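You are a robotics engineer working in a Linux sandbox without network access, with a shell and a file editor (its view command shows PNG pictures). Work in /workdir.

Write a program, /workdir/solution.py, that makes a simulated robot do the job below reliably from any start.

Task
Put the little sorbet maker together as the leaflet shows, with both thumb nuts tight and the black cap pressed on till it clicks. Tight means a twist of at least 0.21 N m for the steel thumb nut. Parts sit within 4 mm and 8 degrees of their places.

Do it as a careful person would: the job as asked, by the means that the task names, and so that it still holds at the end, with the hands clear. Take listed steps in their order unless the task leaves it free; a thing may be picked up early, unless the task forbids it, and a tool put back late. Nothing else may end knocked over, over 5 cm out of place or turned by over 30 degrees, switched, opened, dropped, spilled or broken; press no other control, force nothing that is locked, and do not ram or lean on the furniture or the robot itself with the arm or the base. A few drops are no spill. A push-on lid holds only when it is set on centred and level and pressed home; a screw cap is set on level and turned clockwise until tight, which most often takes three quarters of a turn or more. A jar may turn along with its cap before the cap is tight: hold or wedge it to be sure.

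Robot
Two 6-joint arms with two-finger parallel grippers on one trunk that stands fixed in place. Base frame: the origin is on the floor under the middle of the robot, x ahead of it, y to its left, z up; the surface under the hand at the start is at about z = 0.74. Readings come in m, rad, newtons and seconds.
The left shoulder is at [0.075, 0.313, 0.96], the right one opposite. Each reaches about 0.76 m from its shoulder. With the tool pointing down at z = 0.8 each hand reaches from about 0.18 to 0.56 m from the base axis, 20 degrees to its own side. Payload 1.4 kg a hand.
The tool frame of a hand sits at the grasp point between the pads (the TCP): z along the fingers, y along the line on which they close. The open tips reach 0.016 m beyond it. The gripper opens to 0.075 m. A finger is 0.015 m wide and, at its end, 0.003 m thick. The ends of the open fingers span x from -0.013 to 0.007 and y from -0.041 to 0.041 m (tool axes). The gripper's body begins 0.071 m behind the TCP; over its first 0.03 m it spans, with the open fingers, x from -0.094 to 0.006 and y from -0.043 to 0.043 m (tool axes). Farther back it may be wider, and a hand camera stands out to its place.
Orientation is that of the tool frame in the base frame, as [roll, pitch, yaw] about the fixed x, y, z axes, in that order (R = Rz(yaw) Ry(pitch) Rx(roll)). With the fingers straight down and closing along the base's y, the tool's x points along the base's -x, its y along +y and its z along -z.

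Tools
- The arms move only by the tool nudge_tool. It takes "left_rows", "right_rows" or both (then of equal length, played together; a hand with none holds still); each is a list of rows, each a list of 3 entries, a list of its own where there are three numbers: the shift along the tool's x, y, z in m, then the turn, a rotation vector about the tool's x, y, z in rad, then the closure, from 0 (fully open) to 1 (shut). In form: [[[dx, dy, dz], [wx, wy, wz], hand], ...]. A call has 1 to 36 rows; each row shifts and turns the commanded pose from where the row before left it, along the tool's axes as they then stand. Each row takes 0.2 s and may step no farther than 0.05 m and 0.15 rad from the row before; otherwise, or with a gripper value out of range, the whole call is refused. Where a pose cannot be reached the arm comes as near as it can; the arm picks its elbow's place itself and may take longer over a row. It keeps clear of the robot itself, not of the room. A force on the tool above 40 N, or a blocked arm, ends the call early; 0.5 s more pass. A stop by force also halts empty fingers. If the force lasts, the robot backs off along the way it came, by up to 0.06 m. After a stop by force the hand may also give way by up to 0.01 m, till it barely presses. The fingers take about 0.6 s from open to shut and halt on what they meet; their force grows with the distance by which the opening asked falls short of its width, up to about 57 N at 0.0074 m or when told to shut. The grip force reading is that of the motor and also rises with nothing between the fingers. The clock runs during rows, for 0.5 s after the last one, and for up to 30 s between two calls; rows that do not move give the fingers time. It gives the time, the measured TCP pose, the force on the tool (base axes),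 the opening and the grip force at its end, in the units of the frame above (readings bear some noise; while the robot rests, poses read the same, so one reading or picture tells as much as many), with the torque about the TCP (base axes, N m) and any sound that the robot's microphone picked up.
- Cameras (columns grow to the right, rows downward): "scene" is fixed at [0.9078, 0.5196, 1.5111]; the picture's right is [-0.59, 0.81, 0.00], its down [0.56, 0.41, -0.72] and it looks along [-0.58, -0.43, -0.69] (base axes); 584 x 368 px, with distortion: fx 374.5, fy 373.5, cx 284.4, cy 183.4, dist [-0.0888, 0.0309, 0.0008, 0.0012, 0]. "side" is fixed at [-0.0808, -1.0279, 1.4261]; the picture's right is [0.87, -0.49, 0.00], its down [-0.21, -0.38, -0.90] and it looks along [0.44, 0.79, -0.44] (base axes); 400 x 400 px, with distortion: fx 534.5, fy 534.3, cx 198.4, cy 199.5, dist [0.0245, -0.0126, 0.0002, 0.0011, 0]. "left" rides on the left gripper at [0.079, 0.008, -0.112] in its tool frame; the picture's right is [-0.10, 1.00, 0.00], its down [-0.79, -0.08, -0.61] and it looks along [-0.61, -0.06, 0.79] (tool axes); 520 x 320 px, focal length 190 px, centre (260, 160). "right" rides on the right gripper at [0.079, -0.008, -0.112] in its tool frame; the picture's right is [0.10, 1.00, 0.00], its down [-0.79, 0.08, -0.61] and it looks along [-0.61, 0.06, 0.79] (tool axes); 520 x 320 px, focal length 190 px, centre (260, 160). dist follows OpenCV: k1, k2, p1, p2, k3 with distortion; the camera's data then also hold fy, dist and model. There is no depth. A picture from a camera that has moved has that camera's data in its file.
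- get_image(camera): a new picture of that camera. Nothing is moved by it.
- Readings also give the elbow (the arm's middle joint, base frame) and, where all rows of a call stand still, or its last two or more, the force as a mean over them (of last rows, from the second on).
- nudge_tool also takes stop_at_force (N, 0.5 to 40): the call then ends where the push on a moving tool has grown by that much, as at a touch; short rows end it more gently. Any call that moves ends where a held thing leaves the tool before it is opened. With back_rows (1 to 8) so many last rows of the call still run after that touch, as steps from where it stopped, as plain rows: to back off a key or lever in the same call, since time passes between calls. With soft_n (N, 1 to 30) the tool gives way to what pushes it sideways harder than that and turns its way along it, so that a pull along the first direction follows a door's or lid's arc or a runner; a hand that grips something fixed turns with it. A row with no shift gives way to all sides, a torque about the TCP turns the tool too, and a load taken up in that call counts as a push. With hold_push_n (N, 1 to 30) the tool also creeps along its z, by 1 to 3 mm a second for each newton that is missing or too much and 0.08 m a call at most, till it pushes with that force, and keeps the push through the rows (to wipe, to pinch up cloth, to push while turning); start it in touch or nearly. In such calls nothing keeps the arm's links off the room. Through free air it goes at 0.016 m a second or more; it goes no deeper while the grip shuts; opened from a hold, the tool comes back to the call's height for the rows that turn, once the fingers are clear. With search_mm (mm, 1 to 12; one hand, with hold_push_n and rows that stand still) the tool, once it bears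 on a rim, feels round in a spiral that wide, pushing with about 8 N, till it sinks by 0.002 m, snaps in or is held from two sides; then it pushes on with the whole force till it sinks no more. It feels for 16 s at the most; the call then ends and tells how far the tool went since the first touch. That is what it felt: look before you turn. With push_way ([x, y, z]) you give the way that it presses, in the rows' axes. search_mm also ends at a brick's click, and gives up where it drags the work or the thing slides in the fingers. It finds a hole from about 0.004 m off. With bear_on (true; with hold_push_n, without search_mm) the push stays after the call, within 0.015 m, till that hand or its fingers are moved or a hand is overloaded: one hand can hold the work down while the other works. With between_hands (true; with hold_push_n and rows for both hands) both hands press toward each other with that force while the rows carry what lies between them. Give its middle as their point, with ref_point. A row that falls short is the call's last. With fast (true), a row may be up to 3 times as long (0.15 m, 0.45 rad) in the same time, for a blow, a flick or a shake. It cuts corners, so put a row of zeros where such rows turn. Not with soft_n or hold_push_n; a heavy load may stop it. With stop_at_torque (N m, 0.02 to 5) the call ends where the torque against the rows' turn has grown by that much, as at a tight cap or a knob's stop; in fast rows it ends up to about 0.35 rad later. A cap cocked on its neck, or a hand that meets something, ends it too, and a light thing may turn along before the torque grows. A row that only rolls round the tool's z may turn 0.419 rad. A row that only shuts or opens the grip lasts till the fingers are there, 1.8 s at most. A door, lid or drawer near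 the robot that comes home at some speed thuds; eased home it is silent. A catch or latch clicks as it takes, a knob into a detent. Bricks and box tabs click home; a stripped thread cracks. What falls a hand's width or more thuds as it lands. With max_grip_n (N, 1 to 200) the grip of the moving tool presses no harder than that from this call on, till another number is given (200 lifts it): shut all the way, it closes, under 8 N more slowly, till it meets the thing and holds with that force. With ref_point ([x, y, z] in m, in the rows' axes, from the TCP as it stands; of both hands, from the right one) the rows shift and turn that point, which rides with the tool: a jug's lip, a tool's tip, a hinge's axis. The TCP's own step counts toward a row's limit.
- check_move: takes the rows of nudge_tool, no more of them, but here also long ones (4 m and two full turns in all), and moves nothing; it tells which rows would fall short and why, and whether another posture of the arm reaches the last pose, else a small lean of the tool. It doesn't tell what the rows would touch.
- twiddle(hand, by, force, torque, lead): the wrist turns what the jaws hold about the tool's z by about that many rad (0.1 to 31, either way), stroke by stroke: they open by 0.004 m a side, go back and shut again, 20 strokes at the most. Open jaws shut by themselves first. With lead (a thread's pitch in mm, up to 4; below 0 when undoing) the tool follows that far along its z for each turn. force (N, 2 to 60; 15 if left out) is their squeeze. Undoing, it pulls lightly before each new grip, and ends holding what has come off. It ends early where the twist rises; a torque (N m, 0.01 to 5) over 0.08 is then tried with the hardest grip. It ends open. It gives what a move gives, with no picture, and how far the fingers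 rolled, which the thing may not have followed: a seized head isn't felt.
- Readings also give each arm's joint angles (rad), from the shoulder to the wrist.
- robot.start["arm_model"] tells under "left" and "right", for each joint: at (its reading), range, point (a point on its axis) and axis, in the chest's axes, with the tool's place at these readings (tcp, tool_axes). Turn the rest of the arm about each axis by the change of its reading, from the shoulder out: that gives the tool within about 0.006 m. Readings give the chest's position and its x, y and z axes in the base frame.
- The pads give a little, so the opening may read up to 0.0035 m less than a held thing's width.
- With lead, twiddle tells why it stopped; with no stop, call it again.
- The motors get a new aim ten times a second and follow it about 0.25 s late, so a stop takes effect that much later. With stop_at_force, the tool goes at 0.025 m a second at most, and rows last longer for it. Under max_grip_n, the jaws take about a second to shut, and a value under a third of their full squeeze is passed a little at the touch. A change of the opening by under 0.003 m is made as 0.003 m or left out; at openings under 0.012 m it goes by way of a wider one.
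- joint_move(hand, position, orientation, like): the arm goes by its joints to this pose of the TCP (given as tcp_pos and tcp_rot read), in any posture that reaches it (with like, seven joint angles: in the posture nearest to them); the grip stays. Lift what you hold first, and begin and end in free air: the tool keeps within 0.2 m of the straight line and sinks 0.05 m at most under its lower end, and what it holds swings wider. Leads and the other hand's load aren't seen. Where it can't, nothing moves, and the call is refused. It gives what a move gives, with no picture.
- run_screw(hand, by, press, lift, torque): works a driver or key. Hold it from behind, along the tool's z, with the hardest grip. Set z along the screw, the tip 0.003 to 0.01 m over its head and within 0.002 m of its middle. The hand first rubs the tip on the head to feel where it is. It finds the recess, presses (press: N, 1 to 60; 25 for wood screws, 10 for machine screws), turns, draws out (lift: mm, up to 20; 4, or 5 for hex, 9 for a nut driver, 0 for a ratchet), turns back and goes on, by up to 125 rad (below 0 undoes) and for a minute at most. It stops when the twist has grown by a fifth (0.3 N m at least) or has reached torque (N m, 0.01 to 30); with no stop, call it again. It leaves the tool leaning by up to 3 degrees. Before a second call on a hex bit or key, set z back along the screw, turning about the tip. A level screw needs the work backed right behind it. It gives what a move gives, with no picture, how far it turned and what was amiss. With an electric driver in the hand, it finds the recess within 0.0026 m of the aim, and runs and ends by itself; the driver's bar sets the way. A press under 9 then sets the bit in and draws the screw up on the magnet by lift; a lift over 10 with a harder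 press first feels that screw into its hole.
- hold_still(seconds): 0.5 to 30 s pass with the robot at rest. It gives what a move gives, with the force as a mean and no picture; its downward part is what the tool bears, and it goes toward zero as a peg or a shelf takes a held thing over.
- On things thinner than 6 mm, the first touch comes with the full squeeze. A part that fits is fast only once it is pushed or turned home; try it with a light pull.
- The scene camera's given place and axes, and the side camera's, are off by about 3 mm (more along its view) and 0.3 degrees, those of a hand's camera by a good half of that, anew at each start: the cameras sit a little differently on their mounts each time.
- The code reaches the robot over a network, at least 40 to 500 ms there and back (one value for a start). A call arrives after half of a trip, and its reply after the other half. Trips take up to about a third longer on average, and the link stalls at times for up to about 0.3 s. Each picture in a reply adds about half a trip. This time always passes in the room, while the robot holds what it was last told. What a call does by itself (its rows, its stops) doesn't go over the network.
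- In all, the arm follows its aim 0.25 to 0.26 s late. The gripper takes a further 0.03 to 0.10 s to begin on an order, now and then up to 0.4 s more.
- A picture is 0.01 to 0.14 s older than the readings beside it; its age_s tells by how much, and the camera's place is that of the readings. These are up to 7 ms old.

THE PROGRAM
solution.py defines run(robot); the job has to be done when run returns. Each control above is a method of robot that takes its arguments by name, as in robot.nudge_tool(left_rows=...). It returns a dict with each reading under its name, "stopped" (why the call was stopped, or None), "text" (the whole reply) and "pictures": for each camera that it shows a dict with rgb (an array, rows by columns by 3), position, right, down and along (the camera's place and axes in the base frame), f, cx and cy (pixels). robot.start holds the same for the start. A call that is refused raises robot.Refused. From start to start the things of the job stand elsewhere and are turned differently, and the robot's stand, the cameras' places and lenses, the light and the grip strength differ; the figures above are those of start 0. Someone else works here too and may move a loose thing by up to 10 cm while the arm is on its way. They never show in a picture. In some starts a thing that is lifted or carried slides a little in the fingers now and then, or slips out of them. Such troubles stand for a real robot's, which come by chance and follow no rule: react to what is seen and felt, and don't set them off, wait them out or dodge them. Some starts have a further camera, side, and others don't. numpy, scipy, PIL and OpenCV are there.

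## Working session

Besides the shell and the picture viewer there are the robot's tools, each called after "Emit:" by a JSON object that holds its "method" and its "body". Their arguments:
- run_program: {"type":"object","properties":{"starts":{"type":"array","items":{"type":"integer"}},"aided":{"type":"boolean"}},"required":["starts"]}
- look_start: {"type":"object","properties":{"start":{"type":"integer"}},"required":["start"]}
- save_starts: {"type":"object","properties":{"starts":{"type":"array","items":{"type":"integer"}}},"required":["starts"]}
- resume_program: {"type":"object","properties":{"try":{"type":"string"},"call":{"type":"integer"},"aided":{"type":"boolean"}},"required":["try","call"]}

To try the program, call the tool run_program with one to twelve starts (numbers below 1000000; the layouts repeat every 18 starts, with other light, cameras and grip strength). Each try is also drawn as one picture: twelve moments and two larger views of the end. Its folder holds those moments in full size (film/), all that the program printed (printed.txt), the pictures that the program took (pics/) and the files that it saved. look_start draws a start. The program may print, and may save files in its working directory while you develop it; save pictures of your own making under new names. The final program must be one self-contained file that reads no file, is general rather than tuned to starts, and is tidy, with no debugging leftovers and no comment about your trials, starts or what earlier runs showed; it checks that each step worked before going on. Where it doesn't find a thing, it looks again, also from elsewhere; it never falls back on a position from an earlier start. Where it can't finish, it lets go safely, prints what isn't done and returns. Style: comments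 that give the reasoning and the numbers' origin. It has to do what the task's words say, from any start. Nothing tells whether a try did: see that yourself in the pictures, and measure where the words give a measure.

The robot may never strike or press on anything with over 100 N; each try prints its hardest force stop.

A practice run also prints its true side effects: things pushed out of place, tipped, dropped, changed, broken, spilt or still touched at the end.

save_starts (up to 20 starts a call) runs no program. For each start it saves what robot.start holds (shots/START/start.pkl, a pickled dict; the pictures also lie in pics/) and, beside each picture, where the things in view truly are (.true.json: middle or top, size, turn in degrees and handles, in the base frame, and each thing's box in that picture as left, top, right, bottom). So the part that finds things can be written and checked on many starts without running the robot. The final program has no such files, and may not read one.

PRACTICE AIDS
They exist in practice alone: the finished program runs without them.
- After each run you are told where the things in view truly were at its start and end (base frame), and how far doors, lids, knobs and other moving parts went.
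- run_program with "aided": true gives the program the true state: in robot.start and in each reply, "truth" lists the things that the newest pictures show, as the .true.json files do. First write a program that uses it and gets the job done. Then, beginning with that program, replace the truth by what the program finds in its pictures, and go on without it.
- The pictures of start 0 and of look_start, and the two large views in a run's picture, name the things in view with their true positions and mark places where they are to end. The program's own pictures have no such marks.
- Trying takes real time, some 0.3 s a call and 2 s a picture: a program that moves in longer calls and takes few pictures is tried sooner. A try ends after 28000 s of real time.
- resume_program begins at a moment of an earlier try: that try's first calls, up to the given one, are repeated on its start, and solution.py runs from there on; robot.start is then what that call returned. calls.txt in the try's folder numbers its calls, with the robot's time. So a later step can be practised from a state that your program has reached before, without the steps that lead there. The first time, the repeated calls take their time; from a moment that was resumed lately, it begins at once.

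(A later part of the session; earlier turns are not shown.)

```bash
cd /workdir; ls; wc -l src/*.py *.py
```

```text
__pycache__
ba0.py
base.py
build.sh
dev.py
devlib.py
fit0.py
kin.py
mock.py
mont.py
pics
rec.py
runs
shots
solution.py
src
src_bak1
start0
sub.py
t1.py
t2.py
t3.py
t4.py
t5.py
t6.py
t7.py
t8.py
t9.py
tmp
up.py
   116 src/a_math.py
    74 src/b_kin.py
   185 src/c_arm.py
   231 src/d_view.py
   204 src/e_shape.py
    85 src/f_parts.py
   224 src/g_fit.py
    67 src/h_find.py
   119 src/h_plan.py
   137 src/i_grasp.py
   287 src/j_scene.py
   497 src/k_job.py
    97 ba0.py
    32 base.py
     4 dev.py
   168 devlib.py
    50 fit0.py
    36 kin.py
    47 mock.py
    12 mont.py
    50 rec.py
  2104 solution.py
     8 sub.py
    23 t1.py
    55 t2.py
    21 t3.py
     9 t4.py
    12 t5.py
    15 t6.py
    25 t7.py
    61 t8.py
    33 t9.py
     9 up.py
  5097 total
```

```bash
cd /workdir; cat src/a_math.py src/b_kin.py src/c_arm.py
```

```text
import contextlib
import copy
import dataclasses
import functools
import itertools

import cv2
import numpy as np
from scipy import sparse
from scipy.ndimage import maximum_filter1d
from scipy.sparse.csgraph import connected_components
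from scipy.spatial import ConvexHull
from scipy.spatial.transform import Rotation

# ----------------------------------------------------------------------------
# Geometry helpers. A pose is a 4x4 matrix; most helpers also take stacks.
# ----------------------------------------------------------------------------
EX, EY, EZ = np.eye(3)
DEG = np.pi / 180
MM = 0.001


def unit(v):
    return v / np.maximum(np.linalg.norm(v, axis=-1, keepdims=True), 1e-12)


def norm(v):
    return np.linalg.norm(v, axis=-1)


def wrap(angle, period=2 * np.pi):
    return (angle + period / 2) % period - period / 2


def shift(*xyz):
    """Pose that shifts by a vector, or by x, y, z."""
    v = np.asarray(xyz[0] if len(xyz) == 1 else xyz, float)
    T = np.broadcast_to(np.eye(4), v.shape[:-1] + (4, 4)).copy()
    T[..., :3, 3] = v
    return T


def spin(axis, angle):
    """Pose that turns about the coordinate axis 0, 1 or 2."""
    angle = np.asarray(angle, float)
    T = np.broadcast_to(np.eye(4), angle.shape + (4, 4)).copy()
    i, j = (axis + 1) % 3, (axis + 2) % 3
    T[..., i, i] = T[..., j, j] = np.cos(angle)
    T[..., j, i] = np.sin(angle)
    T[..., i, j] = -np.sin(angle)
    return T


def make_pose(position, R):
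    T = shift(position)
    T[..., :3, :3] = R
    return T


def inv(T):
    R = np.swapaxes(T[..., :3, :3], -1, -2)
    return make_pose(-(R @ T[..., :3, 3:])[..., 0], R)


def apply(T, points):
    return points @ np.swapaxes(T[..., :3, :3], -1, -2) + (T[..., None, :3, 3] if T.ndim > 2 else T[:3, 3])


def moved(T, step):
    """T shifted by step[:3] and turned about its own origin by step[3:] (base axes)."""
    return make_pose(T[:3, 3] + step[:3], Rotation.from_rotvec(step[3:]).as_matrix() @ T[:3, :3])


def difference(A, B):
    """The step for which moved(B, step) is A."""
    return np.r_[A[:3, 3] - B[:3, 3], Rotation.from_matrix(A[:3, :3] @ B[:3, :3].T).as_rotvec()]


def carried(lever):
    """How a step of a pose shifts and turns another that is fixed to it, lever away (6x6)."""
    return np.block([[np.eye(3), np.cross(np.eye(3), lever).T], [np.zeros((3, 3)), np.eye(3)]])


def heading(T):
    """Turn about the vertical of a pose that stands about upright."""
    return np.arctan2(T[1, 0] - T[0, 1], T[0, 0] + T[1, 1])


def tilt(T):
    return np.arccos(np.clip(T[2, 2], -1, 1))


def upright(position, yaw=0.0):
    return shift(position) @ spin(2, yaw)


def line(A, B, step=0.01, turn=0.05):
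    """Poses on the straight way from A (left out) to B."""
    d = difference(B, A)
    n = max(1, int(np.ceil(max(norm(d[:3]) / step, norm(d[3:]) / turn))))
    return np.array([moved(A, d * i / n) for i in range(1, n + 1)])


def grid(reach, step):
    """Points round zero, as far as reach (one number for each axis) and step apart."""
    axes = [np.arange(-(r // step), r // step + 1) * step for r in np.asarray(reach) + 1e-9]
    return np.stack(np.meshgrid(*axes), -1).reshape(-1, len(axes))


class Trouble(Exception):
    """A step did not work; the text says what was seen or felt."""


class DeadEnd(Exception):
    """As Trouble, where trying again would not help."""


# ----------------------------------------------------------------------------
# Kinematics. Lengths and ranges are those of robot.start["arm_model"]. Both
# arms use the same joint signs here: swing, shoulder, elbow, wrist pitch, wrist
# yaw and roll, all zero with the upper arm upright and the tool pointing ahead.
# ----------------------------------------------------------------------------
SHOULDER = {"left": np.array([0.06, 0.3, 0.96]), "right": np.array([0.06, -0.3, 0.96])}
LINKS = np.array([[0, 0, 0], [0.02, 0, 0], [0, 0, 0.264], [0.245, 0, 0.06], [0.074, 0, 0], [0, 0, 0]])
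JOINT_AXES = [2, 1, 1, 1, 2, 0]
FLANGE_TO_TCP = shift(0.1663, 0, -0.044) @ spin(1, np.pi / 2)
# The elbow's lower end is where the arm is almost straight, not its stop.
Q_MIN = np.array([-2.0, -1.53, -1.15, -1.535, -1.535, -2.059])
Q_MAX = np.array([2.0, 2.05, 1.48, 1.535, 1.535, 2.059])
# Rough masses of the links after the shoulder (kg), only to shape the sag.
LINK_MASS = np.array([1.47, 0.98, 0.47, 0.40, 0.70])
GRAVITY = -9.81 * EZ
NO_LOAD = np.zeros(4)       # a load is its centre in the tool frame and its mass


def joint_frames(side, q):
    """The frames after each joint and, last, the TCP's: shape (..., 7, 4, 4)."""
    T, frames = shift(SHOULDER[side]), []
    for j in range(6):
        T = T @ shift(LINKS[j]) @ spin(JOINT_AXES[j], q[..., j])
        frames.append(T)
    return np.stack(frames + [T @ FLANGE_TO_TCP], -3)


def forward(side, q):
    return joint_frames(side, q)[..., 6, :, :]


def jacobian(frames, point):
    """Shift of a point on the hand and turn of the hand for each joint (6x6)."""
    axes = frames[range(6), :3, JOINT_AXES]
    return np.vstack([np.cross(axes, point - frames[:6, :3, 3]).T, axes.T])


def inverse(side, T):
    """Joint angles with the elbow up; NaN where the pose is too far away."""
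    F = T @ inv(FLANGE_TO_TCP)
    wrist = F[..., :3, 3] - SHOULDER[side]
    swing = np.arctan2(wrist[..., 1], wrist[..., 0])
    R = spin(2, -swing) @ F
    pitch = wrap(np.arctan2(-R[..., 2, 0], R[..., 0, 0]) - 1.2) + 1.2
    yaw = np.arcsin(np.clip(R[..., 1, 0], -1, 1))
    roll = np.arctan2(-R[..., 1, 2], R[..., 1, 1])
    x = np.hypot(wrist[..., 0], wrist[..., 1]) - LINKS[1, 0] - LINKS[4, 0] * np.cos(pitch)
    z = wrist[..., 2] + LINKS[4, 0] * np.sin(pitch)
    upper, fore = LINKS[2, 2], norm(LINKS[3])
    with np.errstate(invalid="ignore"):
        bend = np.arccos((x * x + z * z - upper ** 2 - fore ** 2) / (2 * upper * fore))
    shoulder = np.arctan2(x, z) - np.arctan2(fore * np.sin(bend), upper + fore * np.cos(bend))
    elbow = bend - np.arctan2(LINKS[3, 0], LINKS[3, 2])
    return np.stack([swing, shoulder, elbow, pitch - shoulder - elbow, yaw, roll], -1)


def joint_room(q):
    """Distance to the nearest joint limit (rad); below zero out of reach."""
    return np.nan_to_num(np.minimum(q - Q_MIN, Q_MAX - q), nan=-1).min(-1)


def gravity_torque(frames, load=NO_LOAD, link_mass=LINK_MASS):
    """Torque of the links' weight and of a load on each joint."""
    origins = frames[..., :3, 3]
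    hand = apply(frames[..., 6, :, :], np.array([[-0.04, 0, -0.09], load[:3]]))
    centres = np.concatenate([(origins[..., 1:5, :] + origins[..., 2:6, :]) / 2, hand], -2)
    masses = np.r_[link_mass, load[3]]
    torques = []
    for j, first in enumerate([0, 0, 1, 2, 3, 4]):
        moment = masses[first:] @ (centres[..., first:, :] - origins[..., j, None, :])
        torques.append((frames[..., j, :3, JOINT_AXES[j]] * np.cross(moment, GRAVITY)).sum(-1))
    return np.stack(torques, -1)


# ----------------------------------------------------------------------------
# One arm: its readings, its calibration and the rows that move it.
# ----------------------------------------------------------------------------
# How far a moving joint trails its command, and half the play of its gear
# (rad); both measured by moving single joints to and fro under the camera.
FRICTION_LAG = np.array([5.0, 10.0, 10.0, 8.0, 7.5, 5.0]) * 1e-3
GEAR_PLAY = np.array([2.8, 0.65, 0.3, 0.2, 0.8, 0.8]) * 1e-3
# The joints' springiness (N m/rad), from how far they sag under the parts' weights.
STIFFNESS = np.array([80, 80, 80, 10, 10, 10])
# Half the play that the arm's own weight takes up, and the torque (N m) that it needs for that.
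WEIGHT_PLAY = np.array([0, 5.0, 0, 2.0, 1.6, 0]) * 1e-3
PLAY_TORQUE = np.array([1, 0.3, 1, 0.08, 0.08, 1])
# Unknowns of the calibration: joint offsets, sag per N m, the place of the arm's foot and that of the camera
# on its mount. Their expected values and spreads are from fits to some thousand pictures in all postures.
OFFSET, SAG, FOOT, MOUNT = (slice(6 * i, 6 * i + 6) for i in range(4))
ERROR_MEAN = np.r_[[0, 0, -1, 0, 0, 0], [0, 0.8, 1.05, 4.2, 10.5, 45], [3, 0, -1, 0, -17, 0], [0] * 6] * 1e-3
ERROR_SPREAD = np.r_[[7, 7, 7, 45, 25, 50], [0.001, 0.15, 0.4, 0.5, 1, 10], [11, 3, 3, 3, 6, 3],
                     [1.6, 1.6, 1.6, 2, 2, 6]] * 1e-3
FULL_OPENING = 0.075


def camera_pose(picture):
    u, _, vt = np.linalg.svd(np.array([picture[axis] for axis in ("right", "down", "along")]).T)
    return make_pose(picture["position"], u @ vt)


def camera_mount(side):
    """The hand camera's pose in the tool frame, as the readings have it."""
    sign = 1 if side == "left" else -1
    R = Rotation.from_euler("xyz", [-37.77, 0, 90 + sign * 5.6], degrees=True).as_matrix()
    return make_pose([0.079, sign * 0.0077, -0.1124], R)


class Arm:
    def __init__(self, robot, side):
        self.robot, self.side = robot, side
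        self.errors = ERROR_MEAN.copy()
        self.way = np.zeros(6)      # each joint's last direction of travel, -1 to 1
        self.play = np.zeros(6)     # where each gear stands in its play, -1 to 1
        self.bias = np.zeros(6)     # command less reading, apart from friction
        self.skew = np.zeros(6)     # the camera's reading less the tool's, which is constant in the base frame
        self.closure, self.load = 0.0, NO_LOAD
        self.held = self.grip = None    # the body in the fingers, and its pose in the tool frame
        self.read(robot.start)
        self.aim = forward(side, self.q)    # the commanded pose, which no reading tells
        self.goal = self.q.copy()           # the joint angles that the command should give

    def read(self, reply):
        side = self.side
        R = Rotation.from_euler("xyz", reply[side + "_tcp_rot"]).as_matrix()
        self.q = inverse(side, make_pose(reply[side + "_tcp_pos"], R))
        self.opening = reply[side + "_opening"]
        self.force = np.array(reply[side + "_ft_force"])
        self.torque = np.array(reply[side + "_ft_torque"])
        self.reply = reply
        extra = [l for l in reply.get('text', '').split('\n') if l and not l.startswith(('t:', 'left', 'right', 'chest'))]  #dbg
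        if reply is not self.robot.start and (extra or reply['stopped']): print('   >>', reply['t'], reply['stopped'], extra, [k for k in reply if not k.startswith(('left', 'right', 'chest', 'stopped', 'text', 't', 'pictures', 'real'))])  #dbg

    def angles(self, camera):
        """The joint readings that go with a reading of the camera's pose, which is less noisy than the tool's."""
        return inverse(self.side, moved(camera, -self.skew) @ inv(camera_mount(self.side)))

    def true_frames(self, q, play):
        """Joint frames with the calibration's corrections applied."""
        e = self.errors
        torque = gravity_torque(joint_frames(self.side, q))
        frames = joint_frames(self.side, q + e[OFFSET] + e[SAG] * torque - GEAR_PLAY * play
                              + WEIGHT_PLAY * np.tanh(torque / PLAY_TORQUE))
        foot = shift(SHOULDER[self.side])
        return moved(foot, e[FOOT]) @ inv(foot) @ frames

    def mount(self):
        return moved(camera_mount(self.side), self.errors[MOUNT])

    @property
    def frames(self):
        return self.true_frames(self.q, self.play)

    @property
    def pose(self):
        """Where the TCP truly is."""
        return self.frames[6]

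    @property
    def target(self):
        """Where the TCP was last sent."""
        return self.true_frames(self.goal, self.play)[6]

    def solve(self, T, play=0.0):
        """The joint readings at which the TCP truly is at T; NaN out of reach."""
        q = inverse(self.side, T)
        for _ in range(3):
            q = inverse(self.side, forward(self.side, q) @ inv(self.true_frames(q, play)[..., 6, :, :]) @ T)
        return q

    def reach(self, T):
        """As solve, for poses that the arm has to reach."""
        q = self.solve(T, self.play)
        if not joint_room(q).min() > 0:
            raise Trouble(f"the {self.side} arm cannot reach where it has to go")
        return q

    def command(self, q, push=0.0):
        """The pose to ask for, so that the joints come to rest at q and push with these torques."""
        # The robot makes up for the weight of its links, but not for what the hand holds.
        torque = push - gravity_torque(joint_frames(self.side, q), self.load, np.zeros(5))
        return forward(self.side, np.clip(q + self.bias + FRICTION_LAG * self.way + torque / STIFFNESS, Q_MIN, Q_MAX))

    def rows(self, path, push=0.0):
        """Rows that lead the joints through path."""
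        rows = []
        for q, pushing in zip(path, np.broadcast_to(push, (len(path), 6))):
            change = q - self.goal
            self.way = np.clip(self.way + change / 0.003, -1, 1)
            self.play = np.clip(self.play + change / GEAR_PLAY, -1, 1)
            self.goal = q
            for aim in line(self.aim, self.command(q, pushing), 0.048, 0.145):
                # The robot rounds the rows; rounded here already, they add up to a known pose.
                step = difference(inv(self.aim) @ aim, np.eye(4))
                step = np.r_[step[:3].round(4), step[3:].round(3)]
                rows.append([step[:3].tolist(), step[3:].tolist(), float(self.closure)])
                self.aim = self.aim @ moved(np.eye(4), step)
        return rows

    def finger_rows(self, opening):
        """A row that only moves the fingers; it lasts till they are there."""
        self.closure = float(np.clip(1 - opening / FULL_OPENING, 0, 1))
        return [[[0.0] * 3, [0.0] * 3, self.closure]]

    def play_rows(self, rows, **options):
        """Returns why the rows were stopped early, if they were."""
        for first in range(0, len(rows), 36):
            self.read(self.robot.nudge_tool(**{self.side + "_rows": rows[first:first + 36]}, **options))
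            if stopped := self.reply["stopped"]:
                self.relax()
                return stopped
        return None

    def follow(self, path, push=0.0, **options):
        """Play a joint path, 0.2 s a point."""
        return self.play_rows(self.rows(path, push), **options)

    def run(self, path, push=0.0):
        """Play a joint path on which nothing should stop the arm."""
        if stopped := self.follow(path, push):
            raise Trouble(f"the {self.side} arm was {stopped}")

    def relax(self):
        """Command the hand to where it is; after a stop the robot has changed the command in a way of its own."""
        self.freeze()
        self.aim = self.command(self.goal)
        self.resync()

    def pressing(self):
        """The joint torques that press the held part down with one newton."""
        return -jacobian(self.frames, (self.pose @ self.grip)[:3, 3])[2]

    def learn(self):
        """In free air, take a little of what the joints still miss into the next commands; most of it is chance."""
        self.bias += 0.1 * np.clip(self.goal - self.q, -0.015, 0.015)

    def resync(self):
        """Make sure of the commanded pose: unlike the rows, joint_move takes it as a whole."""
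        angles = Rotation.from_matrix(self.aim[:3, :3]).as_euler("xyz")
        with contextlib.suppress(self.robot.Refused):
            self.read(self.robot.joint_move(hand=self.side, position=self.aim[:3, 3].tolist(),
                                            orientation=angles.tolist(), like=self.reply[self.side + "_joint angles"]))

    def glide(self, corners, pace=0.13):
        """Straight joint moves from corner to corner, each begun and ended gently."""
        path = [self.goal]
        for q in corners:
            n = int(np.ceil(np.abs(q - path[-1]).max() / pace)) + 3
            speeds = np.minimum(np.minimum(np.arange(n) + 0.7, np.arange(n)[::-1] + 0.3) / 2.5, 1)
            path += list(path[-1] + np.outer(np.cumsum(speeds) / speeds.sum(), q - path[-1]))
        return self.follow(path[1:])

    def freeze(self):
        """Command the joints to where they are, so that friction holds those that are not moved next."""
        self.goal, self.way = self.q.copy(), np.zeros(6)

    def straight(self, T, step=0.008):
        """The joint path on which the TCP goes straight from its target to T."""
        return self.reach(line(self.target, T, step, 6 * step))
```

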